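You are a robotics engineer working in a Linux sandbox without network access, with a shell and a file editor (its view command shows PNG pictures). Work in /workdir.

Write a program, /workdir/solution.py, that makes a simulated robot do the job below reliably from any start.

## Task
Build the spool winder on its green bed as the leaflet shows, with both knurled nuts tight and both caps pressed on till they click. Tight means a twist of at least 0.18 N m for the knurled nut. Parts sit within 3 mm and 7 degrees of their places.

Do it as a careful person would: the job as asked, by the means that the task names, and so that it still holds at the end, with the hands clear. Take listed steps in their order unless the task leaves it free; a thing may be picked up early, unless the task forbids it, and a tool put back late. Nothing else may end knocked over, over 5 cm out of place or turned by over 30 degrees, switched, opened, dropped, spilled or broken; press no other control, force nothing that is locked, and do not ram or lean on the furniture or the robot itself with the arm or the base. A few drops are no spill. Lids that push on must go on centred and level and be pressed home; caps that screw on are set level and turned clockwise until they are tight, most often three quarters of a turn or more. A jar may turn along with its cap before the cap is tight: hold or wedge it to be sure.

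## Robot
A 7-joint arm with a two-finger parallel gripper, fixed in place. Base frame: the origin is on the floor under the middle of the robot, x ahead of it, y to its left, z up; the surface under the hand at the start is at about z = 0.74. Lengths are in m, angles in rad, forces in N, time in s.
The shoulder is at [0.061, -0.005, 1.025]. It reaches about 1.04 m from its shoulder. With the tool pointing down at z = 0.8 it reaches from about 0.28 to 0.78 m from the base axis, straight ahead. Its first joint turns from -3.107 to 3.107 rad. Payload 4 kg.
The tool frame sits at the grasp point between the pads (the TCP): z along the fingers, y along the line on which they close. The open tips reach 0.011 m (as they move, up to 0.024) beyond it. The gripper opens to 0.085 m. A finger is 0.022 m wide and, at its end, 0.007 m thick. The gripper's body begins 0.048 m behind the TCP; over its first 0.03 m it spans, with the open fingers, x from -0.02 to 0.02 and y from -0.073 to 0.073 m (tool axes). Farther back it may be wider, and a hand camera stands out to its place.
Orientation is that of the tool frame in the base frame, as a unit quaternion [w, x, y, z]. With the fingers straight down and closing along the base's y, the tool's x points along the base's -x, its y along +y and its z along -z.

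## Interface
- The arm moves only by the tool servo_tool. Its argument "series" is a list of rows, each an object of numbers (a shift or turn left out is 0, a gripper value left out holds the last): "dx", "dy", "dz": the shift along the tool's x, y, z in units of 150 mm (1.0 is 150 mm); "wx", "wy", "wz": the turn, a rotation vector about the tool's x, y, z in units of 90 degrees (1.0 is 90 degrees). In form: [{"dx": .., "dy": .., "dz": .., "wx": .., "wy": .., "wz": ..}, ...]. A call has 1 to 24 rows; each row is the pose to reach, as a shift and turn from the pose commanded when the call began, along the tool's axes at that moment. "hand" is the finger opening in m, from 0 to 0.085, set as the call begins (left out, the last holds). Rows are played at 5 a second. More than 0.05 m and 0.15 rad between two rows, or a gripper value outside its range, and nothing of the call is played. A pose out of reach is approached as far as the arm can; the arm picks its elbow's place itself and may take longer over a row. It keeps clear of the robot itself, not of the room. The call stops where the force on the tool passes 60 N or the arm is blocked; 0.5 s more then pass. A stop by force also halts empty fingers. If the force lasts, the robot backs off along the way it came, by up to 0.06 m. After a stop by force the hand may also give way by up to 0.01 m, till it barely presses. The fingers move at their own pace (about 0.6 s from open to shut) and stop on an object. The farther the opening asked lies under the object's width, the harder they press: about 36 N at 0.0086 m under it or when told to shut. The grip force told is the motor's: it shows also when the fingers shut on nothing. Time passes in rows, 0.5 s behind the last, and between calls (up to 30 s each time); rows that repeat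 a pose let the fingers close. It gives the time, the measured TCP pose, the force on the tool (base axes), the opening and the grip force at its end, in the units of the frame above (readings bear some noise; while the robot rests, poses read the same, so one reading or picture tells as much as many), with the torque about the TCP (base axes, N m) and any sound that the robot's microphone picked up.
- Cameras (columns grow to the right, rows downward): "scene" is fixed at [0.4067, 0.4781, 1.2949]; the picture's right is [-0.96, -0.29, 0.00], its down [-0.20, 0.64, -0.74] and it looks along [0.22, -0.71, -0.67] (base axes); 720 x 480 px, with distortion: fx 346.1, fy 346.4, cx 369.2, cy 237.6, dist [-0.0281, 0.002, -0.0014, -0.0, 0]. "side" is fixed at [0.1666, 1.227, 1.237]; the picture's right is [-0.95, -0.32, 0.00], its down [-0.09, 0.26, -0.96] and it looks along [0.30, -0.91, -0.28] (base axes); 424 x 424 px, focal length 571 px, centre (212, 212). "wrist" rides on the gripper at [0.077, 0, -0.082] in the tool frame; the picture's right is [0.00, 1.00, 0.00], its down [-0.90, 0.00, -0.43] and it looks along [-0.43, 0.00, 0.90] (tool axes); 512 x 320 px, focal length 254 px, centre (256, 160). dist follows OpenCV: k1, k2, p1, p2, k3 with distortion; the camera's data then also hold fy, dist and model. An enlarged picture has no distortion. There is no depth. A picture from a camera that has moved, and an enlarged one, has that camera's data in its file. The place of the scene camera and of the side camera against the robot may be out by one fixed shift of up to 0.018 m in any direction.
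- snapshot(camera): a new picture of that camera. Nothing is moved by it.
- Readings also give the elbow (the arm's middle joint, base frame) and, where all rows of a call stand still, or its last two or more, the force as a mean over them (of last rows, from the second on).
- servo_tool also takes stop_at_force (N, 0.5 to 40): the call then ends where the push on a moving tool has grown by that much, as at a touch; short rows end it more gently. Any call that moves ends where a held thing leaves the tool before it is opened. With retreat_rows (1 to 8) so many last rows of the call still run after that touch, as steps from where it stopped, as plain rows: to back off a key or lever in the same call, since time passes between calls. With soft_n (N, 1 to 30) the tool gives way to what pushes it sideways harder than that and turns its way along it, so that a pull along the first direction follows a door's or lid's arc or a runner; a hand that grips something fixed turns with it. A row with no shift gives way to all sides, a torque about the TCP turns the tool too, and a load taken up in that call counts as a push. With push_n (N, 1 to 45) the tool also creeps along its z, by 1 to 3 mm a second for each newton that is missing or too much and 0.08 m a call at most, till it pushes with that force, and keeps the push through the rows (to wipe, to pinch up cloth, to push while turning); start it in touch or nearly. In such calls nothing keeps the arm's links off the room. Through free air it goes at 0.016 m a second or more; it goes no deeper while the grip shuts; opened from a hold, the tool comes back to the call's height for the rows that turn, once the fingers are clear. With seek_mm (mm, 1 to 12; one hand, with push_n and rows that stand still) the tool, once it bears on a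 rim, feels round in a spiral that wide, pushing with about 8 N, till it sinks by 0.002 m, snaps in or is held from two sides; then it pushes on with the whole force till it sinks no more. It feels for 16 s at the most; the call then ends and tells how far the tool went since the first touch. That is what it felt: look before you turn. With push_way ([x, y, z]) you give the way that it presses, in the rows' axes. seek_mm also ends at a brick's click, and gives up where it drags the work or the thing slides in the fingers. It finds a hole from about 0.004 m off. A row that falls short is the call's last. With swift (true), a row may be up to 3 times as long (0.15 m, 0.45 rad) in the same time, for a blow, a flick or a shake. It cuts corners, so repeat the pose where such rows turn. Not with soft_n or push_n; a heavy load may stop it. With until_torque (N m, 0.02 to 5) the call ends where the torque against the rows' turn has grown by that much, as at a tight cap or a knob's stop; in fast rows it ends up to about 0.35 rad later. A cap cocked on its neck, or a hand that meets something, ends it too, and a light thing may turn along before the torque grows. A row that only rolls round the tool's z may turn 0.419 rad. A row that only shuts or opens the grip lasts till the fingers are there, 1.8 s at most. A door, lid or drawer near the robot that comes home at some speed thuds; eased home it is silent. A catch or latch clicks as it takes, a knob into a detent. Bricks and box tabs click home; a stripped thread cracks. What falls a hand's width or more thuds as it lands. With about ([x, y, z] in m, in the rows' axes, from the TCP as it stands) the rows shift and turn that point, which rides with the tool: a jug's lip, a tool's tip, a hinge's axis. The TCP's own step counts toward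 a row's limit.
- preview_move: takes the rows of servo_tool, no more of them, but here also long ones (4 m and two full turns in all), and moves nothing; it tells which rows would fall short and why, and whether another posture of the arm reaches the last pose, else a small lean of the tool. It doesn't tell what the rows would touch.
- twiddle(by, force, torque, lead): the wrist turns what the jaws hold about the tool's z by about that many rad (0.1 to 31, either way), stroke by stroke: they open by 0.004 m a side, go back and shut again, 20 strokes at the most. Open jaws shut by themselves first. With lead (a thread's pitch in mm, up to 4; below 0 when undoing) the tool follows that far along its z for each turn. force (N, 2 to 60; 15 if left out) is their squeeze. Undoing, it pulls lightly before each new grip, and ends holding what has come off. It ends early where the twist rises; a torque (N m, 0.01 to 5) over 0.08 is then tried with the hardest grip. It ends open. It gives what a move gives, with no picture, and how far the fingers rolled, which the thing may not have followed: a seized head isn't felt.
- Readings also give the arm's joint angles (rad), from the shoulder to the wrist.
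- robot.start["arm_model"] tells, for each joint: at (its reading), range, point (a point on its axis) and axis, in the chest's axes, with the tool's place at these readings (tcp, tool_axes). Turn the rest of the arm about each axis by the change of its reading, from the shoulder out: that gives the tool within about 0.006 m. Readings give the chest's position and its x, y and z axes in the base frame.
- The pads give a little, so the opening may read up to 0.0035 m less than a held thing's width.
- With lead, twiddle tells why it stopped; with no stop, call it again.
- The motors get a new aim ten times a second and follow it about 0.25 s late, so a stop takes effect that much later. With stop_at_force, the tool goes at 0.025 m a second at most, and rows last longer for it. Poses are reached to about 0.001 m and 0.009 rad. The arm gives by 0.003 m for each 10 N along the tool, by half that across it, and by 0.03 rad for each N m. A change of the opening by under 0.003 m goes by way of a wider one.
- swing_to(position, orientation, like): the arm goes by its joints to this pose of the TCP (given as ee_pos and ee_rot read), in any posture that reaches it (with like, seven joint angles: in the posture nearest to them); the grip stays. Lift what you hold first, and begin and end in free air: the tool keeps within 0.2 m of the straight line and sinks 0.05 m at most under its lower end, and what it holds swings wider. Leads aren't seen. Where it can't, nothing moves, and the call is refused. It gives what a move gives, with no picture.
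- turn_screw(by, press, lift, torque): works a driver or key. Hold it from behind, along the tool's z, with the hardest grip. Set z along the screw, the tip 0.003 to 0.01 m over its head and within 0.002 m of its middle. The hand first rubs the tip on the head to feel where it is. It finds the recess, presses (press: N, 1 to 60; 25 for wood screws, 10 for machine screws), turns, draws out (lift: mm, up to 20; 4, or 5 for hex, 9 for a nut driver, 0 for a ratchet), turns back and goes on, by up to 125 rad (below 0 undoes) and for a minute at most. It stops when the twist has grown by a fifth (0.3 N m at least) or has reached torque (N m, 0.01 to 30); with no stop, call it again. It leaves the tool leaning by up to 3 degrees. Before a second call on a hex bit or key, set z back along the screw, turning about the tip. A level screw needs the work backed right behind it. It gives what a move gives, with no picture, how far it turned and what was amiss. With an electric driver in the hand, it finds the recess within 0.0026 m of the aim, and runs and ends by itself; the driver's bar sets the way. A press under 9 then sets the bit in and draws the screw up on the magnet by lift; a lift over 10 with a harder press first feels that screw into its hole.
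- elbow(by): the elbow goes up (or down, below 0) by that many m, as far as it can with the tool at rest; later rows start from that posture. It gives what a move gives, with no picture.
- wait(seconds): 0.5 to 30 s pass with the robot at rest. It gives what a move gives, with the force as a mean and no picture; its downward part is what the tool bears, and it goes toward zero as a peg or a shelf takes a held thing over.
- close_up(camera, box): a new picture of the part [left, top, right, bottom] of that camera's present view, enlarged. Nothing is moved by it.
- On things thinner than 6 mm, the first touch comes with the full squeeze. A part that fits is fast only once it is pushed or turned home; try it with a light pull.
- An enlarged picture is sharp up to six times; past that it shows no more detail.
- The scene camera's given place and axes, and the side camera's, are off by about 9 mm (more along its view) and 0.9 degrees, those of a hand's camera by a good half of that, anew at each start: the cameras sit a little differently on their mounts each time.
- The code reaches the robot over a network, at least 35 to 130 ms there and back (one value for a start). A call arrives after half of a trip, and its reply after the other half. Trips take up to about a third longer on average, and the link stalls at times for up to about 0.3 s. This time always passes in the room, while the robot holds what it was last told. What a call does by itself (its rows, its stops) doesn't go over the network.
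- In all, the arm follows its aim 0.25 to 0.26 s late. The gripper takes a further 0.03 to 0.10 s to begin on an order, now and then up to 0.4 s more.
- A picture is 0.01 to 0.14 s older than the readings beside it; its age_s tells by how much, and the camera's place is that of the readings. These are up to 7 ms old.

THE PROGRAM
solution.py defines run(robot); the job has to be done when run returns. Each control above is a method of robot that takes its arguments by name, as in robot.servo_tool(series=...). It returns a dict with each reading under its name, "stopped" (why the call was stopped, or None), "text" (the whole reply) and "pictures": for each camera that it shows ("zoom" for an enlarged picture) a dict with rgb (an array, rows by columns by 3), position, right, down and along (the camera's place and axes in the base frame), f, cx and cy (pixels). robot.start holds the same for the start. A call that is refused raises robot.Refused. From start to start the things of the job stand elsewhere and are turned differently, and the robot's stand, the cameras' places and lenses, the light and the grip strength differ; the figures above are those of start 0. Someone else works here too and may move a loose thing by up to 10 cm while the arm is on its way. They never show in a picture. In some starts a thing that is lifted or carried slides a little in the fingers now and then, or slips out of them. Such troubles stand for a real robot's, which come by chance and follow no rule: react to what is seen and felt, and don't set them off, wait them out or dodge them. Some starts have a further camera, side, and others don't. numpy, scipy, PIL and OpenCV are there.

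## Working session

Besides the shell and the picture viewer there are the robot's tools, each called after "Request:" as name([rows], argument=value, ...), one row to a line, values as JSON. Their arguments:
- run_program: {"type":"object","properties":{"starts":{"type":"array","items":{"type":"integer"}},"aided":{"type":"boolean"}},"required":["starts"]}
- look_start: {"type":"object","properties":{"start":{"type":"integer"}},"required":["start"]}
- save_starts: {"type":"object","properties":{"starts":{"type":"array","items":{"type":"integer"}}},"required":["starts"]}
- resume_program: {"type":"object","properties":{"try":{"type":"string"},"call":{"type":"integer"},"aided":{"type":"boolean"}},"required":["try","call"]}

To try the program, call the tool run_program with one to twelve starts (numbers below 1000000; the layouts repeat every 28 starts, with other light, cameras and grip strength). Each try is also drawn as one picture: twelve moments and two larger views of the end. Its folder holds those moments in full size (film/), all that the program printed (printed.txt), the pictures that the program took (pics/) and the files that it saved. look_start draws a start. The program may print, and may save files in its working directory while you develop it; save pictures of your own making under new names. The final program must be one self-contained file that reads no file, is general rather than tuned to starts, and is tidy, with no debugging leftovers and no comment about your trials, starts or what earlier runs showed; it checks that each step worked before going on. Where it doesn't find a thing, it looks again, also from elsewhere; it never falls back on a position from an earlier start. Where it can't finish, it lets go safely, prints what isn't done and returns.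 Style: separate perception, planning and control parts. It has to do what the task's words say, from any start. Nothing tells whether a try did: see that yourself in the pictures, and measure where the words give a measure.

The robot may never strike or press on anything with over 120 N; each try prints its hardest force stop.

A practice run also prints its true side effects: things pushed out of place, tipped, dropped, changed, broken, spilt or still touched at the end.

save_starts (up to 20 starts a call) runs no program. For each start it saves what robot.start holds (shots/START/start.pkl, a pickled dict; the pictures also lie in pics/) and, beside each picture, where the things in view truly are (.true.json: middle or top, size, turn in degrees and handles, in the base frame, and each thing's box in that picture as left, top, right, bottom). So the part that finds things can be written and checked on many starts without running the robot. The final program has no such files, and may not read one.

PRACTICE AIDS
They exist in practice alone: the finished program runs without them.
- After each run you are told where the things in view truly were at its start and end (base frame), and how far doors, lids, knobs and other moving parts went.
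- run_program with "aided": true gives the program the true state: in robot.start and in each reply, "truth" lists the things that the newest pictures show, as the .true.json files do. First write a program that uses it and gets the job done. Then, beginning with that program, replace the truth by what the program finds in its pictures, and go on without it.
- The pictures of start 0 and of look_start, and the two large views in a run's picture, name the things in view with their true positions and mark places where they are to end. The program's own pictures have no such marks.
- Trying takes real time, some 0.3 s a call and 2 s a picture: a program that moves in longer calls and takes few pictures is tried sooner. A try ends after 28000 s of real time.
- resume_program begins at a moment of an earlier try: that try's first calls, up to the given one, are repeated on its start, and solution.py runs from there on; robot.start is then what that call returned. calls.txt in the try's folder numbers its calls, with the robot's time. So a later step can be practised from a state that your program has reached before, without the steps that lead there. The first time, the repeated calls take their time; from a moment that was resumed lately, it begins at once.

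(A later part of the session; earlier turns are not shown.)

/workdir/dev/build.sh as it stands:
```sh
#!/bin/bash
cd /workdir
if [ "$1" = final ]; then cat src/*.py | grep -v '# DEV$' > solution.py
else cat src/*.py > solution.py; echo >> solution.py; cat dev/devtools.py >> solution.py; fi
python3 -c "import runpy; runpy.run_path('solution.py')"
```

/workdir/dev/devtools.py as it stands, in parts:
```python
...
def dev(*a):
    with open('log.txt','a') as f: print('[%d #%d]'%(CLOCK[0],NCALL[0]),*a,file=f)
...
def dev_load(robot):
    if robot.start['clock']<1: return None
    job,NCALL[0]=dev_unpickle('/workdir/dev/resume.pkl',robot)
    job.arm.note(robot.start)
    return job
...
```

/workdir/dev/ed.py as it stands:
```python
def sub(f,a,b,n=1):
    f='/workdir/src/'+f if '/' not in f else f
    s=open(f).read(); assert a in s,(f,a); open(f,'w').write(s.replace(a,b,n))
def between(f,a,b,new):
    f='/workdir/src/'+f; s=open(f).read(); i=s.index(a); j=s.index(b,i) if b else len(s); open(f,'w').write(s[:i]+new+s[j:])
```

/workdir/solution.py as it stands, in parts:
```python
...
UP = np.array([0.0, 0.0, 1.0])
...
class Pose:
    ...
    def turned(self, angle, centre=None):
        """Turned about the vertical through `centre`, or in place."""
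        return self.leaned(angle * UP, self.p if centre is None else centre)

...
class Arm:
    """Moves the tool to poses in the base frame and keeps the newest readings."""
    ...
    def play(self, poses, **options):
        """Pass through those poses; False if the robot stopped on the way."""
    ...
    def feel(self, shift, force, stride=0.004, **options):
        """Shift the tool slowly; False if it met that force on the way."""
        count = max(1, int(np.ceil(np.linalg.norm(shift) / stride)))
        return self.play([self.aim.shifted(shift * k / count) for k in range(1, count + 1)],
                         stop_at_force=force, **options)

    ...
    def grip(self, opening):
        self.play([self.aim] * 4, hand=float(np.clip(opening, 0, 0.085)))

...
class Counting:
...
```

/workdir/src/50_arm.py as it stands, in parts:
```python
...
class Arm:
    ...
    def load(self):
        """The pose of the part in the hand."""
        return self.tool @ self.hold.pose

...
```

```bash
cd /workdir
grep -n -B7 -A3 'TROUBLE' runs/018_start7/log.txt | cut -c1-210 | grep -v ' id '
```

```text
18-[113 #69] FOUND 15 lacks []
19-[113 #69] ===== large gear
20-[119 #72]   measure large gear d [7.97 0.66 0.  ] 145.9 s0.12 p0.32 err[-38 -21   0] y-33 t0
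21:[119 #72] TROUBLE it is no longer where it was
22-[119 #73]   truth [([0.657, 0.279, 0.767], -50.0, 0)] tool [0.61 0.26 0.86]
23-[124 #75] ===== large gear
--
66-[285 #176]   measure spacer d [-0.01 -0.05  0.  ] 0.0 s0.79 p0.95 err[0 0 0] y0 t0
67-[287 #177]  grasp heading 180 tilt 0
68-[292 #180]   measure spacer d [ 0.14 -0.28  0.  ] -0.0 s0.64 p0.98 err[0 0 0] y0 t0
69-[295 #184]   measure spacer d [ 0.17 -0.27  0.  ] 0.0 s0.64 p0.98 err[ 0 -1  0] y0 t0
70-[295 #184]  gripped 0.0169 42.6 [ 0.  -0.3 -0.2]
71-[295 #185]   held spacer d [0. 0. 0.] [0. 0. 0.] s0.72 err[ 0 -1  0] y0 t0 0.0169
72-[301 #187]    >> heard: thud | stopped in row 16: the held thing left the tool; the commanded pose is now the measured one [-0.5, -1.5, -0.7] 0.0
73:[301 #187] TROUBLE it is not in the fingers
74-[301 #188]   truth [([0.453, -0.103, 0.748], 79.0, 0), ([0.514, 0.069, 0.748], -7.0, 0)] tool [0.54 0.12 0.86]
75-[306 #190] ===== spacer
76-[320 #193]   measure spacer d [-0.08 -0.14  0.  ] 0.0 s0.79 p0.97 err[0 0 0] y0 t0
--
128-[493 #303]   measure knurled nut d [ 0.09 -0.04  0.  ] -0.0 s0.75 p0.91 err[ 0 -1  0] y0 t0
129-[494 #304]  grasp heading 165 tilt 0
130-[499 #307]   measure knurled nut d [ 0.22 -0.35  0.  ] 0.0 s0.83 p0.95 err[ 0 -1  0] y0 t0
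131-[501 #309]   measure knurled nut d [-0.01  0.35  0.  ] 0.0 s0.82 p0.98 err[ 0 -1  0] y0 t0
132-[501 #309]  gripped 0.0247 42.8 [ 0.9 -0.4  1.6]
133-[501 #310]   held knurled nut d [0. 0. 0.] [0. 0. 0.] s0.94 err[ 0 -1  0] y0 t0 0.0247
134-[507 #312]    >> heard: thud | stopped in row 18: the held thing left the tool; the commanded pose is now the measured one [0.3, -0.5, 0.2] 0.0
135:[507 #312] TROUBLE it is not in the fingers
136-[507 #313]   truth [([0.481, 0.103, 0.747], -140.0, 0), ([0.616, -0.086, 0.747], 47.0, 0)] tool [ 0.61 -0.03  0.86]
137-[511 #315] ===== knurled nut
138-[516 #318]   measure knurled nut d [-0.03 -0.31  0.  ] -0.0 s0.83 p0.92 err[ 0 -1  0] y0 t0
```

```bash
cd /workdir; grep -B6 -A1 'TROUBLE' runs/018_start26/log.txt | cut -c1-200 | grep -v ' id ' | head -28; echo; grep -B5 -A1 'TROUBLE' runs/018_start10/log.txt | cut -c1-200 | grep -v ' id ' | head -16; a=$(grep -n 'came off' runs/018_start10/log.txt | head -1 | cut -d: -f1); sed -n "$((a-16)),$((a+2))p" runs/018_start10/log.txt | cut -c1-260
```

```text
[270 #158]   held spacer d [0. 0. 0.] [0. 0. 0.] s0.80 err[-1  1  0] y0 t0 0.0166
[279 #162]   held spacer d [-0.38 -0.02  0.32] [-0.04 -0.51  0.  ] s0.84 err[0 1 0] y0 t0 0.0166
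[285 #167]    >> stopped in row 5: touch [-0.2, -0.5, 0.0] 0.0166
[285 #167]  lowered [-0.03  0.15 29.88] [-0.2 -0.5  0. ]
[288 #168]  lowered [-0.33  0.27 -0.01] [-2.  -2.9  5.6]
[294 #173]   seated spacer d [ 0.48 -0.3   2.53] -0.0 s0.88 p0.00 err[0 0 3] y0 t0
[294 #173] TROUBLE it is not all the way down
[294 #174]   truth [([0.58, 0.137, 0.76], 34.0, 0), ([0.697, -0.302, 0.748], 154.0, 0)] tool [0.58 0.14 0.86]
--
[345 #200]    >> stopped in row 2: touch [-0.5, -0.8, 0.0] 0.0167
[345 #200]  lowered [1.23 1.5  2.06] [-0.5 -0.8  0. ]
[362 #201]    >> mean force: [-0.93, -0.79, 7.83] | the tool went since the first touch: [-0.0002, -0.0009, -0.0004] [-2.2, 6.7, 6.8] 0.0163
[364 #202]    >> stopped in row 2: touch [-0.5, 0.0, 1.8] 0.0163
[364 #202]  lowered [1.18 0.95 1.46] [-0.5  0.   1.8]
[370 #207]   seated spacer d [0.75 0.18 2.6 ] -0.0 s0.86 p0.00 err[0 1 3] y0 t0
[370 #207] TROUBLE it is not all the way down
[370 #208]   truth [([0.58, 0.136, 0.76], 21.0, 0), ([0.697, -0.302, 0.748], 154.0, 0)] tool [0.58 0.14 0.86]
--
[488 #271]  grasp heading 165 tilt 0
[493 #274]   measure cone disc d [-0.2 -0.4  0. ] 0.0 s0.90 p0.89 err[0 0 0] y0 t0
[498 #279]   measure cone disc d [-0.05  0.79  0.  ] -0.0 s0.76 p0.89 err[-1  0  0] y0 t0
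[498 #279]  gripped 0.0458 35.5 [0.1 0.4 0.9]
[498 #280]   held cone disc d [0. 0. 0.] [0. 0. 0.] s0.88 err[-1  0  0] y0 t0 0.0458
[502 #282]    >> stopped in row 1: the held thing left the tool; the commanded pose is now the measured one [0.1, 0.4, -0.1] 0.0
[502 #282] TROUBLE it is not in the fingers
[502 #283]   truth [([0.41, -0.067, 0.745], 129.0, 0)] tool [ 0.41 -0.07  0.79]
--
[1260 #544]    >> stopped in row 5: touch [1.7, -1.5, 1.9] 0.0206

[164 #100]   measure medium gear d [-0.29 -0.22  0.  ] -0.0 s0.87 p0.88 err[0 0 0] y-0 t0
[169 #105]   measure medium gear d [-0.41  0.26  0.  ] -0.2 s0.84 p0.89 err[0 0 0] y-0 t0
[169 #105]  gripped 0.0469 20.6 [ 0.1 -0.8  0. ]
[169 #106]   held medium gear d [0. 0. 0.] [0. 0. 0.] s0.86 err[0 0 0] y-0 t0 0.0469
[176 #108]    >> heard: thud | stopped in row 22: the held thing left the tool; the commanded pose is now the measured one [0.6, -1.7, -0.1] 0.0001
[176 #108] TROUBLE it is not in the fingers
[176 #109]   truth [([0.459, 0.188, 0.748], 155.0, 0)] tool [0.49 0.11 0.85]
--
[406 #244]   measure gear bridge d [-0.22  0.11  0.  ] 0.0 s0.99 p0.86 err[-1  0  0] y-0 t0
[410 #248]   measure gear bridge d [-0.5   0.03  0.  ] 0.0 s0.99 p0.87 err[0 0 0] y-0 t0
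[410 #248]  gripped 0.0342 21.1 [ 0.5 -1.3 -0.8]
[410 #249]   held gear bridge d [0. 0. 0.] [0. 0. 0.] s0.99 err[0 0 0] y-0 t0 0.0342
[415 #251]    >> stopped in row 8: the held thing left the tool; the commanded pose is now the measured one [1.4, 0.3, 0.1] 0.0
[415 #251] TROUBLE it is not in the fingers
[415 #252]   truth [([0.68, 0.032, 0.756], -87.0, 0)] tool [0.68 0.03 0.89]
--
[564 #304]    >> fingers rolled: 13.963 | strokes: 5 [0.1, 0.4, -0.1] 0.0383
[564 #304]  twiddled [-1.07 -1.37  5.2 ]
[635 #305]    >> fingers rolled: 15.708 | strokes: 6 [-0.9, 0.1, -0.1] 0.0383
[635 #305]  twiddled [-0.51 -1.04  2.69]
[683 #306]    >> fingers rolled: 3.962 | strokes: 5 | stopped: the twist at the wrist rose to the torque asked for [0.2, -1.6, -0.2] 0.0383
[683 #306]  twiddled [-0.23  0.06  2.11]
[689 #308]  tight? -0.2922292207352801 [-0.01, 0.02, 0.05]
[748 #309]    >> fingers rolled: 5.48 | strokes: 7 [0.1, -0.1, -0.1] 0.0396
[748 #309]  twiddled [-2.19 -0.37  2.8 ]
[809 #310]    >> fingers rolled: 6.912 | strokes: 8 | stopped: the twist at the wrist rose to the torque asked for [0.6, -0.1, -0.3] 0.0385
[809 #310]  twiddled [-1.62  0.65  3.82]
[815 #312]  tight? -0.29767708892532463 [0.0, -0.01, 0.11]
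[886 #313]    >> fingers rolled: 10.367 | strokes: 7 [1.2, -0.2, 0.9] 0.0387
[886 #313]  twiddled [-0.56  0.93  5.93]
[951 #314]    >> fingers rolled: 5.393 | strokes: 6 | stopped: the grip shut on nothing [-0.5, 0.2, 0.8] 0.0
[951 #314]  twiddled [0.68 0.43 9.63]
[951 #314] TROUBLE it came off its stud
[951 #315]   truth [([0.628, -0.243, 0.747], 121.0, 0), ([0.53, 0.136, 0.783], -177.0, 0)] tool [0.53 0.14 0.81]
[956 #317] ===== knurled nut
```

```bash
cd /workdir; f(){ grep -E 'caught|twiddled|tight\?|fingers rolled|torque grew|== knurled|seated knurled' $1 | cut -c1-190; }; f runs/018_start7/log.txt | sed -n 2,13p; echo; a=$(grep -n '===== knurled' runs/018_start10/log.txt | head -1 | cut -d: -f1); sed -n "$((a+4)),$((a+13))p" runs/018_start10/log.txt | cut -c1-200; grep -n -A3 '^30[4-8]\b' runs/018_start10/calls.txt | cut -c1-200 | head -8; tail -12 runs/018_start10/log.txt | cut -c1-180
```

```text
[511 #315] ===== knurled nut
[551 #339]  caught True 6.535805306764231 [-0.2 -0.1  0.6]
[611 #341]    >> fingers rolled: 13.614 | strokes: 5 [0.6, -0.3, 1.1] 0.0388
[611 #341]  twiddled [-0.45 -0.39  4.34]
[681 #342]    >> fingers rolled: 15.708 | strokes: 6 [0.3, -0.6, 1.1] 0.0376
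[681 #342]  twiddled [ 0.21 -0.16  1.73]
[719 #343]    >> fingers rolled: 4.294 | strokes: 4 | stopped: the twist at the wrist rose to the torque asked for [0.4, 0.0, -0.4] 0.038
[719 #343]  twiddled [-0.92  0.99  1.04]
[721 #345]    >> stopped in row 2: the torque grew by the amount asked; the commanded pose is now the measured one [1.3, 0.8, 0.1] 0.0248
[721 #345]  tight? -5.132065930890661e-06 [0.08, -0.09, 0.01]
[727 #350]   seated knurled nut d [ 0.4  -0.14  0.82] -0.0 s0.80 p0.00 err[1 0 1] y0 t0
[727 #350] ===== knurled nut

[480 #291]   measure knurled nut d [0.08 1.35 0.  ] 0.0 s0.79 p0.98 err[1 0 0] y0 t0
[480 #291]  gripped 0.0254 20.5 [-0.4 -0.5 -0.2]
[480 #292]   held knurled nut d [0. 0. 0.] [0. 0. 0.] s0.93 err[1 0 0] y0 t0 0.0254
[491 #296]   held knurled nut d [-0.13 -0.03  1.71] [ 0.08 -0.24 -0.  ] s0.97 err[ 0 -1  2] y0 t0 0.0248
[494 #298]    >> stopped in row 4: touch [0.6, -0.4, 0.1] 0.0248
[494 #298]  lowered [-0.51 -1.48  9.1 ] [ 0.6 -0.4  0.1]
[505 #302]    >> stopped in row 4: touch [0.2, 0.3, 0.5] 0.0248
[505 #302]  caught True 7.700184085989159 [0.2 0.3 0.5]
[564 #304]    >> fingers rolled: 13.963 | strokes: 5 [0.1, 0.4, -0.1] 0.0383
[564 #304]  twiddled [-1.07 -1.37  5.2 ]
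304:304 564.9 s twiddle
305:305 635.8 s twiddle
306:306 683.3 s twiddle
307:307 684.9 s servo_tool
308:308 689.3 s servo_tool
309-309 748.9 s twiddle
310-310 809.9 s twiddle
311-311 811.5 s servo_tool
[1601 #568]  lowered [-0.28  0.02 10.92] [-0.6  0.3  0.2]
[1618 #569]    >> mean force: [-0.18, -0.44, 7.61] | the tool went since the first touch: [-0.0002, 0.0009, -0.0001] [-2.9, -3.1, 9.0] 0.0249
[1629 #573]  caught False 13.528575765705208 [-0.7  0.1 -0.2]
[1642 #577]    >> stopped in row 5: touch [-0.1, 0.4, 0.2] 0.0249
[1642 #577]  lowered [-0.77  1.24 10.83] [-0.1  0.4  0.2]
[1660 #578]    >> mean force: [-0.2, -0.29, 7.55] | the tool went since the first touch: [0.0007, 0.0009, -0.0001] [-0.7, -0.4, 7.1] 0.0249
[1670 #582]  caught False 13.53287991511498 [-0.1  0.  -0.2]
[1682 #585] TROUBLE its thread does not catch
[1682 #586]   truth [([0.53, 0.141, 0.804], -70.0, 0), ([0.53, 0.136, 0.783], -176.0, 0)] tool [0.53 0.14 0.82]
[1686 #587]  park [0.43 0.03 0.74]
[1694 #590]   held knurled nut d [ 0.2  -0.1  -2.58] [-0.11  0.16  0.  ] s0.91 err[-1  0 -3] y0 t1 0.0249
[1697 #591]    >> stopped in row 12: touch [0.9, -0.3, -0.4] 0.0249
```

```bash
cd /workdir; cp src/60_job.py /tmp/60_keep.py; cat > dev/exp.sh <<'E'
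#!/bin/bash
# append an experimental run() (stdin) to the built solution
cd /workdir; dev/build.sh; cat >> solution.py
E
chmod +x dev/exp.sh; dev/exp.sh <<'E'
def run(robot):
    arm=Arm(Counting(robot))
    def truth():
        r=arm.robot.snapshot(camera='scene'); return [(t['centre'][2],t['yaw']) for t in r['truth'] if t['name']=='knurled nut' and t['centre'][2]>0.77]
    def sweep(step,n):
        out=[]
        for k in range(n):
            arm.play([arm.aim.turned(-step)]*3); out.append(arm.reply['moment'][2])
        return out
    dev('tool',arm.tool.p,truth())
    arm.grip(0); dev('grip',arm.reply['grip_force'],arm.opening,arm.force,arm.reply['moment'])
    dev(sweep(0.012,14),truth(),arm.reply['grip_force'])
    arm.grip(0.036); arm.feel(-0.003*UP,5,0.001); dev('tool',arm.tool.p)
    arm.grip(0); arm.grip(0); dev('grip',arm.reply['grip_force'],arm.opening,arm.force,arm.reply['moment'])
    dev(sweep(0.012,14),truth(),arm.reply['grip_force'])
    dev(sweep(0.04,8),truth(),arm.reply['grip_force'])
    dev(arm.reply['text'])
E
```

```text
(no output)
```

Request:
resume_program(try="018_start10", call=306, aided=true)

```text
start 10: the program crashed; ended at 683 s after 0 calls; force stops 0; side effects: none; picture: runs/019_start10/film.png
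truly, at the start (base frame, m): large gear middle [0.5, 0.197, 0.767], turned 107.0 degrees; medium gear middle [0.401, 0.32, 0.748], turned -148.0 degrees; spindle gear middle [0.724, 0.209, 0.777], turned 68.0 degrees; gear bridge middle [0.691, 0.033, 0.756], turned -87.0 degrees; spacer middle [0.457, -0.135, 0.748], turned -99.0 degrees; spacer middle [0.417, 0.041, 0.748], turned -108.0 degrees; crank handle middle [0.653, 0.259, 0.76], turned 107.0 degrees; bare spool middle [0.395, -0.234, 0.76], turned 87.0 degrees; thread guide middle [0.69, -0.255, 0.774], turned -90.0 degrees; cone disc middle [0.833, -0.249, 0.745], turned 158.0 degrees; silk cone middle [0.483, -0.232, 0.777], turned -106.0 degrees; knurled nut middle [0.628, -0.243, 0.747], turned 121.0 degrees; knurled nut middle [0.644, -0.164, 0.747], turned 15.0 degrees; crank cap middle [0.67, -0.112, 0.747], turned 81.0 degrees; spool cap middle [0.398, -0.051, 0.747], turned -77.0 degrees
truly, at the end (base frame, m): large gear middle [0.53, 0.085, 0.779], turned 87.0 degrees; medium gear middle [0.53, 0.027, 0.76], turned 44.0 degrees; spindle gear middle [0.53, -0.009, 0.789], turned 53.0 degrees; gear bridge middle [0.531, 0.04, 0.772], turned -90.0 degrees; spacer middle [0.53, -0.058, 0.76], turned -118.0 degrees; spacer middle [0.53, 0.137, 0.76], turned -18.0 degrees; crank handle middle [0.653, 0.259, 0.76], turned 107.0 degrees; bare spool middle [0.395, -0.234, 0.76], turned 87.0 degrees; thread guide middle [0.69, -0.255, 0.774], turned -90.0 degrees; cone disc middle [0.591, -0.052, 0.757], turned 139.0 degrees; silk cone middle [0.483, -0.232, 0.777], turned -106.0 degrees; knurled nut middle [0.628, -0.243, 0.747], turned 121.0 degrees; knurled nut middle [0.53, 0.136, 0.783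], turned -170.0 degrees; crank cap middle [0.67, -0.112, 0.747], turned 81.0 degrees; spool cap middle [0.398, -0.051, 0.747], turned -77.0 degrees; floss card middle [0.509, 0.447, 0.763], turned -90.0 degrees
Traceback (most recent call last):
  File "solution.py", line 1855, in run
    arm=Arm(Counting(robot))
  File "solution.py", line 1258, in __init__
    self.camera_on_tool = self.tool.inverse() @ View(robot.start["pictures"]["wrist"], Pose()).given
                                                     ~~~~~~~~~~~~~~~~~~~~~~~^^^^^^^^^
KeyError: 'wrist'
```

```bash
cd /workdir; cat $(ls -d runs/* | tail -1)/log.txt | cut -c1-240
```

```text
[683 #0]    >> fingers rolled: 3.962 | strokes: 5 | stopped: the twist at the wrist rose to the torque asked for [0.4, 1.0, 0.2] 0.0379
```

```bash
cd /workdir; wc -l src/*.py solution.py | tail -14; cp $(ls runs/018_start10/ck_02*.pkl | tail -1) dev/resume.pkl; sed -i 's/^    arm=Arm(Counting(robot))$/    arm=dev_load(Counting(robot)).arm; arm.aim=arm.tool; arm.hold=None/' solution.py; tail -16 solution.py | head -4; grep -n "persistent_load" -A4 dev/devtools.py | head; grep -n "def dev_load" -A5 dev/devtools.py
```

```text
    13 src/00_head.py
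    88 src/10_geometry.py
    16 src/15_hand.py
   152 src/20_shapes.py
   156 src/25_kit.py
   169 src/30_view.py
    98 src/32_fitting.py
   224 src/34_finding.py
   322 src/40_planning.py
   156 src/50_arm.py
   123 src/55_scout.py
   249 src/60_job.py
  1870 solution.py
  3636 total
    arm=dev_load(Counting(robot)).arm; arm.aim=arm.tool; arm.hold=None
    def truth():
        r=arm.robot.snapshot(camera='scene'); return [(t['centre'][2],t['yaw']) for t in r['truth'] if t['name']=='knurled nut' and t['centre'][2]>0.77]
    def sweep(step,n):
45:        def persistent_load(s,k): return robot if k=='ROBOT' else eval(k,globals())
46-    return U(open(path,'rb')).load()
47-def dev_load(robot):
48-    if robot.start['clock']<1: return None
49-    job,NCALL[0]=dev_unpickle('/workdir/dev/resume.pkl',robot)
47:def dev_load(robot):
48-    if robot.start['clock']<1: return None
49-    job,NCALL[0]=dev_unpickle('/workdir/dev/resume.pkl',robot)
50-    job.arm.note(robot.start)
51-    return job
52-NOTES=[]
```

Request:
resume_program(try="018_start10", call=306, aided=true)

```text
start 10: the program ran to its end; ended at 733 s after 45 calls; force stops 0; side effects: wn nut1 is still touched; picture: runs/020_start10/film.png
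truly, at the start (base frame, m): large gear middle [0.5, 0.197, 0.767], turned 107.0 degrees; medium gear middle [0.401, 0.32, 0.748], turned -148.0 degrees; spindle gear middle [0.724, 0.209, 0.777], turned 68.0 degrees; gear bridge middle [0.691, 0.033, 0.756], turned -87.0 degrees; spacer middle [0.457, -0.135, 0.748], turned -99.0 degrees; spacer middle [0.417, 0.041, 0.748], turned -108.0 degrees; crank handle middle [0.653, 0.259, 0.76], turned 107.0 degrees; bare spool middle [0.395, -0.234, 0.76], turned 87.0 degrees; thread guide middle [0.69, -0.255, 0.774], turned -90.0 degrees; cone disc middle [0.833, -0.249, 0.745], turned 158.0 degrees; silk cone middle [0.483, -0.232, 0.777], turned -106.0 degrees; knurled nut middle [0.628, -0.243, 0.747], turned 121.0 degrees; knurled nut middle [0.644, -0.164, 0.747], turned 15.0 degrees; crank cap middle [0.67, -0.112, 0.747], turned 81.0 degrees; spool cap middle [0.398, -0.051, 0.747], turned -77.0 degrees
truly, at the end (base frame, m): large gear middle [0.53, 0.085, 0.779], turned 87.0 degrees; medium gear middle [0.53, 0.027, 0.76], turned 44.0 degrees; spindle gear middle [0.53, -0.009, 0.789], turned 53.0 degrees; gear bridge middle [0.53, 0.04, 0.772], turned -90.0 degrees; spacer middle [0.53, 0.137, 0.76], turned -18.0 degrees; crank handle middle [0.653, 0.259, 0.76], turned 107.0 degrees; bare spool middle [0.395, -0.234, 0.76], turned 87.0 degrees; thread guide middle [0.69, -0.255, 0.774], turned -90.0 degrees; cone disc middle [0.591, -0.052, 0.757], turned 139.0 degrees; silk cone middle [0.483, -0.232, 0.777], turned -106.0 degrees; knurled nut middle [0.628, -0.243, 0.747], turned 121.0 degrees; knurled nut middle [0.53, 0.136, 0.783], turned -172.0 degrees; spool cap middle [0.398, -0.051, 0.747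], turned -77.0 degrees; floss card middle [0.509, 0.447, 0.763], turned -90.0 degrees; floss card middle [0.581, 0.447, 0.763], turned -90.0 degrees; steel thimble middle [0.655, 0.425, 0.751], turned -90.0 degrees
```

```bash
cd /workdir; cat $(ls -d runs/* | tail -1)/log.txt | cut -c1-240
```

```text
[683 #280]    >> fingers rolled: 3.962 | strokes: 5 | stopped: the twist at the wrist rose to the torque asked for [0.4, 1.0, 0.2] 0.0379
[683 #281] tool [0.53 0.14 0.81] [(0.783, -170.0)]
[685 #282] grip 20.6 0.026 [0.3 0.4 0.4] [0.06, -0.05, 0.03]
[701 #297] [0.17, 0.07, 0.12, 0.1, 0.17, 0.12, 0.12, 0.1, 0.1, 0.1, 0.11, 0.06, 0.14, 0.1] [(0.783, -171.0)] 20.7
[704 #299] tool [0.53 0.14 0.8 ]
[707 #301] grip 20.8 0.026 [-0.7 -0.5 -0.2] [0.02, -0.11, 0.03]
[723 #316] [0.06, 0.12, 0.05, 0.09, 0.06, 0.06, 0.03, 0.06, -0.02, 0.03, -0.02, 0.02, 0.0, -0.08] [(0.783, -171.0)] 20.5
[733 #325] [-0.05, 0.11, 0.22, 0.2, 0.18, 0.15, 0.17, 0.17] [(0.783, -172.0)] 21.1
[733 #325] clock: 733.0
ee_pos: [0.5299, 0.135, 0.8037]
ee_rot: [-0.002, 0.791, -0.612, 0.003]
ft_force: [-2.7, -1.2, 0.5]
mean force: [-2.79, -1.31, 0.21]
moment: [-0.05, 0.06, 0.17]
grip_width: 0.0255
grip_force: 21.1
joint angles: [0.515, 0.728, 0.37, 1.698, -0.346, 0.775, -1.299]
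elbow: [0.3104, 0.1321, 1.3395]
joints allow a turn about the tool's z of: [2.269, -5.585]
chest position: [-0.0002, -0.0001, 1.025]
chest axes: [[1.0, 0.0, 0.0001], [0.0, 1.0, 0.0], [-0.0001, 0.0, 1.0]]
```

```bash
cd /workdir; cp runs/018_start7/ck_0315.pkl dev/resume.pkl; dev/exp.sh <<'E'
def run(robot):
    arm=dev_load(Counting(robot)).arm; arm.aim=arm.tool; arm.hold=None
    def truth():
        r=arm.robot.snapshot(camera='scene'); return [t['yaw'] for t in r['truth'] if t['name']=='knurled nut' and t['centre'][2]>0.77]
    def sweep(step,n):
        out=[]
        for k in range(n):
            arm.play([arm.aim.turned(-step)]*2); out.append((arm.reply['moment'][2],*truth()))
        return out
    dev('tool',arm.tool.p,truth())
    arm.grip(0); arm.grip(0); dev('grip',arm.reply['grip_force'],arm.opening,arm.force,arm.reply['moment'],truth())
    dev('loosen',sweep(-0.05,10))
    dev('tighten',sweep(0.05,16))
    arm.grip(0.036); dev(truth())
E
```

```text
(no output)
```

Request:
resume_program(try="018_start7", call=343, aided=true)

```text
start 7: the program ran to its end; ended at 750 s after 58 calls; force stops 0; side effects: none; picture: runs/021_start7/film.png
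truly, at the start (base frame, m): large gear middle [0.611, 0.257, 0.767], turned -49.0 degrees; medium gear middle [0.508, 0.262, 0.748], turned -44.0 degrees; spindle gear middle [0.896, 0.344, 0.777], turned 127.0 degrees; gear bridge middle [0.74, 0.08, 0.756], turned -90.0 degrees; spacer middle [0.453, -0.103, 0.748], turned 79.0 degrees; spacer middle [0.477, 0.011, 0.748], turned -47.0 degrees; crank handle middle [0.653, 0.354, 0.76], turned 22.0 degrees; bare spool middle [0.69, 0.07, 0.76], turned -109.0 degrees; thread guide middle [0.74, -0.205, 0.774], turned -90.0 degrees; cone disc middle [0.573, -0.254, 0.745], turned 125.0 degrees; silk cone middle [0.554, -0.11, 0.777], turned 15.0 degrees; knurled nut middle [0.481, 0.103, 0.747], turned -140.0 degrees; knurled nut middle [0.625, -0.138, 0.747], turned 17.0 degrees; crank cap middle [0.8, -0.249, 0.747], turned 146.0 degrees; spool cap middle [0.79, 0.028, 0.747], turned 62.0 degrees; floss card middle [0.559, 0.497, 0.763], turned -90.0 degrees
truly, at the end (base frame, m): large gear middle [0.58, 0.135, 0.779], turned -90.0 degrees; medium gear middle [0.58, 0.077, 0.76], turned 2.0 degrees; spindle gear middle [0.58, 0.04, 0.789], turned 86.0 degrees; gear bridge middle [0.58, 0.089, 0.772], turned -90.0 degrees; spacer middle [0.579, 0.186, 0.76], turned 166.0 degrees; spacer middle [0.58, -0.008, 0.76], turned 12.0 degrees; crank handle middle [0.653, 0.354, 0.76], turned 22.0 degrees; bare spool middle [0.69, 0.07, 0.76], turned -109.0 degrees; thread guide middle [0.74, -0.205, 0.774], turned -90.0 degrees; cone disc middle [0.642, -0.002, 0.757], turned 139.0 degrees; silk cone middle [0.554, -0.11, 0.777], turned 15.0 degrees; knurled nut middle [0.58, 0.186, 0.783], turned -9.0 degrees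; knurled nut middle [0.616, -0.086, 0.747], turned 47.0 degrees; crank cap middle [0.8, -0.249, 0.747], turned 146.0 degrees; spool cap middle [0.79, 0.028, 0.747], turned 62.0 degrees; floss card middle [0.559, 0.497, 0.763], turned -90.0 degrees
```

```bash
cd /workdir; cat $(ls -d runs/* | tail -1)/log.txt | cut -c1-400
```

```text
[719 #315]    >> fingers rolled: 4.294 | strokes: 4 | stopped: the twist at the wrist rose to the torque asked for [0.3, -0.2, 0.2] 0.0381
[719 #316] tool [0.58 0.19 0.81] [-8.0]
[722 #319] grip 42.8 0.0248 [ 0.6  0.1 -0.5] [-0.01, -0.09, 0.28] [-8.0]
[732 #339] loosen [(-0.26, -7.0), (-0.27, -7.0), (-0.33, -4.0), (-0.26, -1.0), (-0.19, 2.0), (-0.2, 4.0), (-0.06, 8.0), (-0.07, 10.0), (-0.04, 13.0), (-0.07, 16.0)]
[748 #371] tighten [(0.06, 14.0), (0.11, 12.0), (0.14, 9.0), (0.14, 7.0), (0.23, 5.0), (0.3, 3.0), (0.29, 0.0), (0.31, -2.0), (0.45, -4.0), (0.35, -6.0), (0.48, -7.0), (0.45, -8.0), (0.35, -8.0), (0.39, -8.0), (0.19, -8.0), (0.3, -9.0)]
[750 #373] [-9.0]
```

```bash
cd /workdir; for n in 7 26 10; do stat -c '%y' runs/018_start$n/v0003.jpg runs/018_start$n/log.txt runs/018_start$n/film.png 2>/dev/null | cut -c12-19 | tr '\n' ' '; echo; done; cat runs/018_*/log.txt | grep '  held' | grep -v 'd \[0. 0. 0.\]' | sed 's/.*held //' | python3 -c "
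import sys,re
import numpy as np
big=0;R=[]
for l in sys.stdin:
    v=[float(x) for x in re.findall(r'-?\d+\.?\d*(?:e-\d+)?',l.split(' d ')[1])]
    if max(map(abs,v[:3]))>0.9 or max(map(abs,v[3:6]))>1.5 or max(map(abs,v[7:10]))>1: print(l.strip()[:110])
    else: R.append(v[:7])
R=np.array(R); print(len(R),R.std(0).round(2),R[:,6].min())
"; cat runs/018_*/log.txt | grep 'seated' | sed 's/.*seated //;s/p0.00//' | awk '{printf "%s; ", $0}' | sed 's/ \+/ /g' | cut -c1-2300
```

```text
20:17:39 00:00:00 
20:18:33 00:00:00 
20:30:25 00:00:00 
cone disc d [ 0.58  0.04 -1.04] [ 0.04 -2.55  0.  ] s0.90 err[0 1 0] y0 t2 0.0457
knurled nut d [-0.13 -0.03  1.71] [ 0.08 -0.24 -0.  ] s0.97 err[ 0 -1  2] y0 t0 0.0248
knurled nut d [-0.37  0.03 -3.28] [-0.13 -0.28  0.  ] s0.91 err[ 0  0 -4] y0 t0 0.0249
knurled nut d [ 0.29  0.1  -0.32] [-0.16  0.22  0.  ] s0.83 err[ 1  0 17] y0 t0 0.0262
knurled nut d [-3.04  0.34 -2.  ] [ 0.03 -9.68  0.  ] s0.44 err[ 1  1 -4] y0 t0 0.0246
knurled nut d [-2.05  0.04 -2.59] [-0.02 -4.55 -0.  ] s0.74 err[ 0  1 -4] y0 t0 0.0247
knurled nut d [ 0.2  -0.1  -2.58] [-0.11  0.16  0.  ] s0.91 err[-1  0 -3] y0 t1 0.0249
spacer d [ 0.14 -0.02 -0.26] [-0.01 -0.17 -0.  ] s0.80 err[0 2 3] y0 t0 0.0167
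spacer d [ 0.08 -0.07 -0.09] [-0.08 -0.03  0.  ] s0.73 err[1 2 3] y0 t0 0.0165
silk cone d [ 0.48 -0.19 -1.24] [ 0.12 -0.46  0.  ] s0.88 err[ 0  0 -1] y0 t0 0.0323
crank cap d [-0.32  0.03  0.89] [0.05 3.39 0.  ] s0.94 err[0 0 0] y0 t0 0.021
spindle gear d [ 0.87  0.01 -0.96] [-0.06  2.04 -0.08] s0.84 err[ 0  0 -1] y0 t0 0.0062
silk cone d [ 0.22 -0.14  1.94] [ 0.13 -0.24 -0.  ] s0.90 err[0 0 1] y0 t0 0.0319
crank cap d [ 0.61 -0.05 -1.31] [ 0.08 -4.1   0.  ] s0.88 err[ 1 -1 -1] y0 t0 0.0207
spool cap d [ 0.22 -0.08 -1.44] [ 0.06 -6.96 -0.  ] s0.98 err[0 0 0] y0 t0 0.0168
38 [0.26 0.07 0.3  0.07 0.41 0.11 0.08] 0.68
large gear d [ 0.02 -0.12 -0.24] -2.8 s0.96 err[1 1 0] y0 t0; medium gear d [-0.1 -0.06 0.13] -0.4 s0.94 err[0 1 0] y0 t0; spindle gear d [-0.13 -0.04 0.72] -0.8 s0.83 err[0 0 0] y0 t0; spacer d [-0.21 0.1 -0.55] -0.0 s0.70 err[ 0 0 -1] y0 t0; spacer d [ 0.45 0.38 -0.56] -0.0 s0.77 err[ 0 1 -1] y0 t0; cone disc d [0.32 0.57 0.53] 0.0 s0.99 err[1 1 0] y0 t0; gear bridge d [ 0.48 0.35 -0.79] 0.0 s1.00 err[ 0 0 -1] y-0 t0; large gear d [-0.24 -0.14 -0.45] 0.1 s0.96 err[-1 0 0] y0 t0; medium gear d [ 0.28 -0.08 -0.11] -0.1 s0.87 err[ 0 0 -1] y0 t0; spindle gear d [ 0.41 -0.35 -0.34] -3.4 s0.94 err[ 0 0 -1] y-0 t0; spacer d [ 0.48 -0.3 2.53] -0.0 s0.88 err[0 0 3] y0 t0; spacer d [0.75 0.18 2.6 ] -0.0 s0.86 err[0 1 3] y0 t0; spacer d [ 0.65 0.21 -0.36] -0.0 s0.73 err[0 0 0] y0 t0; spacer d [0.5 0.33 1.15] -0.0 s0.91 err[0 0 1] y0 t0; cone disc d [ 0.66 -0.06 0.39] -0.0 s0.95 err[0 0 0] y0 t0; gear bridge d [-0.42 0.3 -0.45] -0.0 s1.00 err[0 0 0] y0 t0; knurled nut d [ 0.44 -0.54 -0.15] -0.0 s0.78 err[0 0 0] y0 t0; knurled nut d [-0.04 -0.53 0.12] -0.0 s0.79 err[0 0 0] y0 t0; thread guide d [-0.33 -0.05 -1.63] -0.4 s0.90 err[-1 0 -2] y1 t0; crank handle d [ 0.42 -0.24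 2.2 ] -1.1 s0.67 err[0 2 3] y-0 t7; bare spool d [-0.47 0.85 1.03] 0.0 s0.99 err[-1 0 0] y0 t0; silk cone d [ 0.32 0.75 -0.01] -0.0 s0.89 err[ 0 0 -1] y0 t0; crank cap d [ 0.33 -0.27 0.18] -0.0 s1.00 err[0 1 0] y0 t0; large gear d [-0.55 -0.42 -0.5 ] -0.2 s0.94 err[ 0 -1 -1] y-0 t0; medium gear d [ 0.36 -0.09 0.08] -0.1 s0.90 err[1 0 0] y-0 t0; spindle gear d [ 0.21 -0.49 0.28] -0.2 s0.84 err[0 0 0] y-0 t0; spacer d [-0.53 0.01 1.22] -0.0 s0.73 err[1 0 1] y0 t0; spacer d [ 0.55 -0.53 0.99] -0.0 s0.89 err[1 0 1] y0 t0; cone disc d [ 0.42 -0.19 -0.76] -0.0 s0.94 err[ 0 0 -1] y0 t0; gear bridge d [ 0.47 -0.41 -0.19] -0.0 s1.00 err[ 0 -1 0] y-0 t0; knurled nut d [ 0.4 -0.14 0.82] -0.0 s0.80 err[1 0 1] y0 t0; knurled nut d [ 0.19 -0.19 0.07] -0.0 s0.82 err[0 0 0] y0 t0; thread guide d [-0.09 -0.11 -1.37] -0.9 s0.89 err[ 0 0 -1] y0 t0; crank handle d [-0.11 -0.58 1.82] -0.2 s0.61 err[0 1 3] y-0 t7; bare spool d [ 0.24 -0.89 0.74] 0.0 s0.89 err[-1 0 -1] y0 t0; silk cone d [ 0.41 -0.79 0.08] -0.0 s0.85 err[1 0 0] y0 t0; crank cap d [ 0.14 -0.35 -0.64] -0.0 s1.00 err[ 0 0 -1] y0 t0; spool cap d [ 0.11 -0.44 0.07
```

```bash
cd /workdir; python3 - <<'E'
import glob,json
for r in ('018_start7','018_start26'):
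    fs=sorted(glob.glob(f'runs/{r}/pics/*.true.json')); print(len(fs))
    last={}
    for f in fs[-12:]:
        T=json.load(open(f)); T=T.get('things',T) if isinstance(T,dict) else T
        for t in T: last[t['name']]=(t['tilt'],t['foot_top_z'])
    print(last)
E
```

```text
0
{}
0
{}
```

View /workdir/runs/018_start7/film.png

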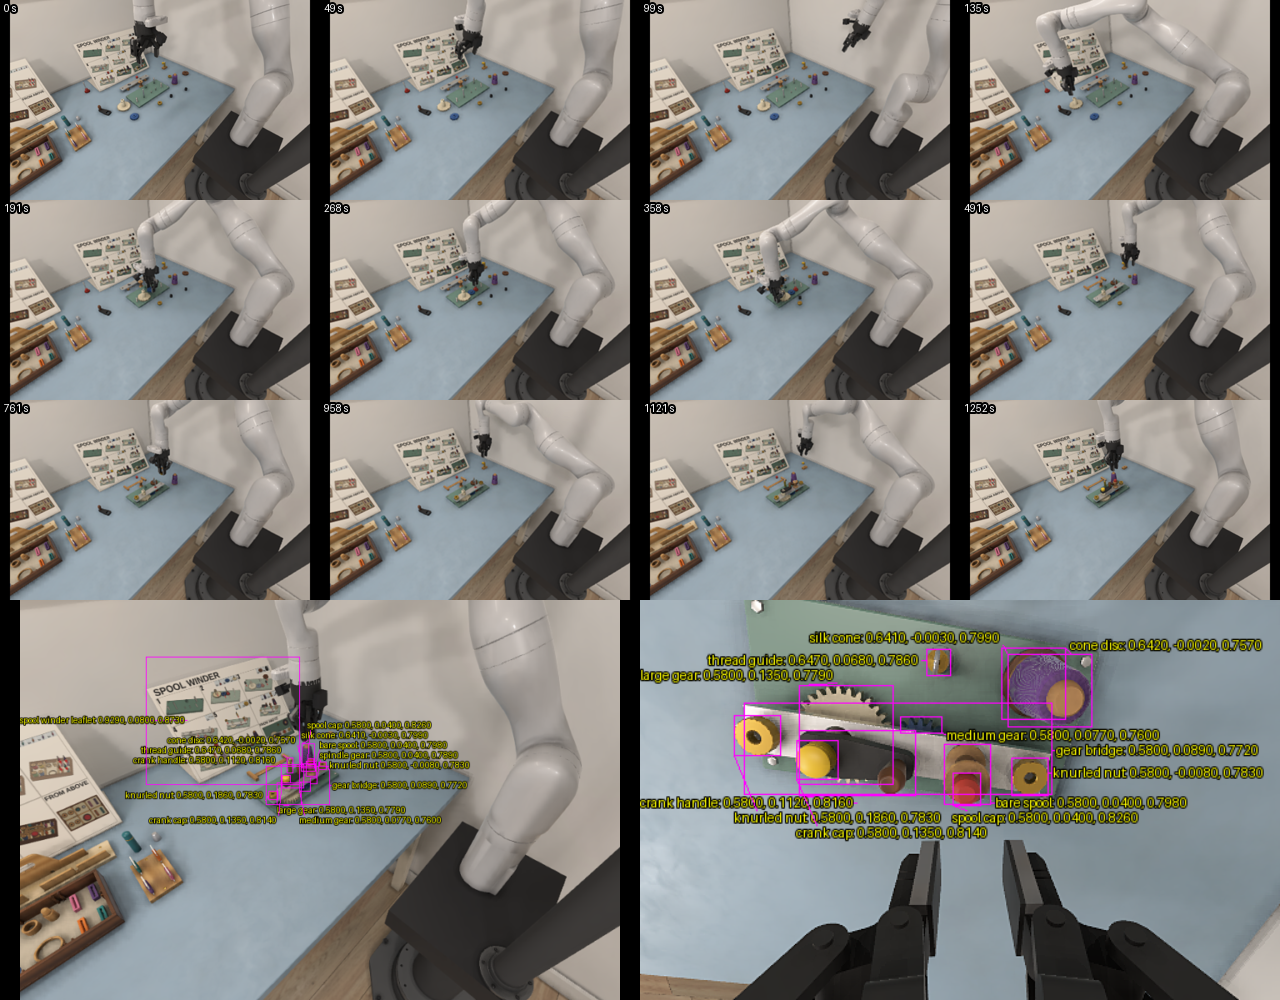

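```bash
cd /workdir; wc -l src/*.py dev/*.py; cat dev/build.sh; cat src/00_head.py src/10_geometry.py src/15_hand.py
```

```text
    13 src/00_head.py
    88 src/10_geometry.py
    16 src/15_hand.py
   152 src/20_shapes.py
   156 src/25_kit.py
   169 src/30_view.py
    98 src/32_fitting.py
   224 src/34_finding.py
   322 src/40_planning.py
   156 src/50_arm.py
   123 src/55_scout.py
   249 src/60_job.py
    30 dev/bedfit0.py
    64 dev/bedfit1.py
    44 dev/data.py
    86 dev/devtools.py
    56 dev/dims.py
     5 dev/ed.py
    78 dev/lib0.py
    14 dev/mont.py
    37 dev/plan_all.py
    24 dev/rect.py
    15 dev/t1.py
    14 dev/tab.py
    20 dev/tab2.py
  2253 total
#!/bin/bash
cd /workdir
if [ "$1" = final ]; then cat src/*.py | grep -v '# DEV$' > solution.py
else cat src/*.py > solution.py; echo >> solution.py; cat dev/devtools.py >> solution.py; fi
python3 -c "import runpy; runpy.run_path('solution.py')"
"""Builds the spool winder on its bed, step by step as the leaflet shows."""

import re
from dataclasses import dataclass
from functools import cached_property, lru_cache
from itertools import product

import cv2
import numpy as np
from scipy import ndimage
from scipy.optimize import least_squares
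from scipy.spatial.transform import Rotation

# ---------------------------------------------------------------------------
# Geometry
# ---------------------------------------------------------------------------

MM = 1e-3
UP = np.array([0.0, 0.0, 1.0])
TABLE = 0.74


def turn(vector):
    return Rotation.from_rotvec(vector).as_matrix()


def rotvec(matrix):
    return Rotation.from_matrix(matrix).as_rotvec()


def about_z(angle):
    return turn(UP * angle)


def unit(vector):
    return vector / np.maximum(np.linalg.norm(vector, axis=-1, keepdims=True), 1e-12)


def wrap(angle, period=2 * np.pi):
    return (angle + period / 2) % period - period / 2


def level(vector):
    return np.array([vector[0], vector[1], 0.0])


def angle_between(a, b):
    return float(np.arctan2(np.linalg.norm(np.cross(a, b)), np.dot(a, b)))


def swing_onto(a, b):
    """The least rotation that takes direction a to direction b."""
    return turn(unit(np.cross(a, b)) * angle_between(a, b))


def box_surface(low, high, spacing):
    axes = [np.linspace(a, b, max(2, int(np.ceil((b - a) / spacing)) + 1)) for a, b in zip(low, high)]
    grid = np.stack(np.meshgrid(*axes, indexing="ij"), -1).reshape(-1, 3)
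    return grid[((grid == np.array(low)) | (grid == np.array(high))).any(1)]


class Pose:
    """A rigid placement; a @ b chains two of them and a(points) maps points."""

    def __init__(self, p=(0, 0, 0), R=None):
        self.p = np.array(p, float)
        self.R = np.eye(3) if R is None else np.array(R, float)

    def __call__(self, points):
        return np.asarray(points, float) @ self.R.T + self.p

    def __matmul__(self, other):
        return Pose(self(other.p), self.R @ other.R)

    def inverse(self):
        return Pose(-self.R.T @ self.p, self.R.T)

    def shifted(self, shift):
        return Pose(self.p + shift, self.R)

    def leaned(self, vector, centre):
        """Turned about a point by that rotation vector."""
        return Pose(centre, turn(vector)) @ self.shifted(-centre)

    def turned(self, angle, centre=None):
        """Turned about the vertical through `centre`, or in place."""
        return self.leaned(angle * UP, self.p if centre is None else centre)

    def nudged(self, twist):
        """Shifted by twist[:3] and turned in place by twist[3:], in the outer axes."""
        return Pose(self.p + twist[:3], turn(twist[3:6]) @ self.R)

    @property
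    def yaw(self):
        return float(np.arctan2(self.R[1, 0], self.R[0, 0]))

    @property
    def lean(self):
        return angle_between(self.R[:, 2], UP)


def tip_reach(opening):
    """How far the finger tips stand beyond the TCP."""
    return np.sqrt(0.057 ** 2 - ((opening - 0.011) / 2) ** 2) - 0.0328


def finger_boxes(opening):
    """Corner pairs of boxes, in the tool's frame, round the pads and the links behind them."""
    half, tip = opening / 2, tip_reach(opening)
    boxes = [((-0.011, half, tip - 0.019), (0.011, half + 0.009, tip)),
             ((-0.011, half, tip - 0.038), (0.011, half + 0.014, tip - 0.019)),
             ((-0.020, half, tip - 0.062), (0.020, half + 0.032, tip - 0.038))]
    mirror = np.array([1, -1, 1])
    return [(np.minimum(side * low, side * high), np.maximum(side * low, side * high))
            for low, high in np.array(boxes) for side in (1, mirror)]
```

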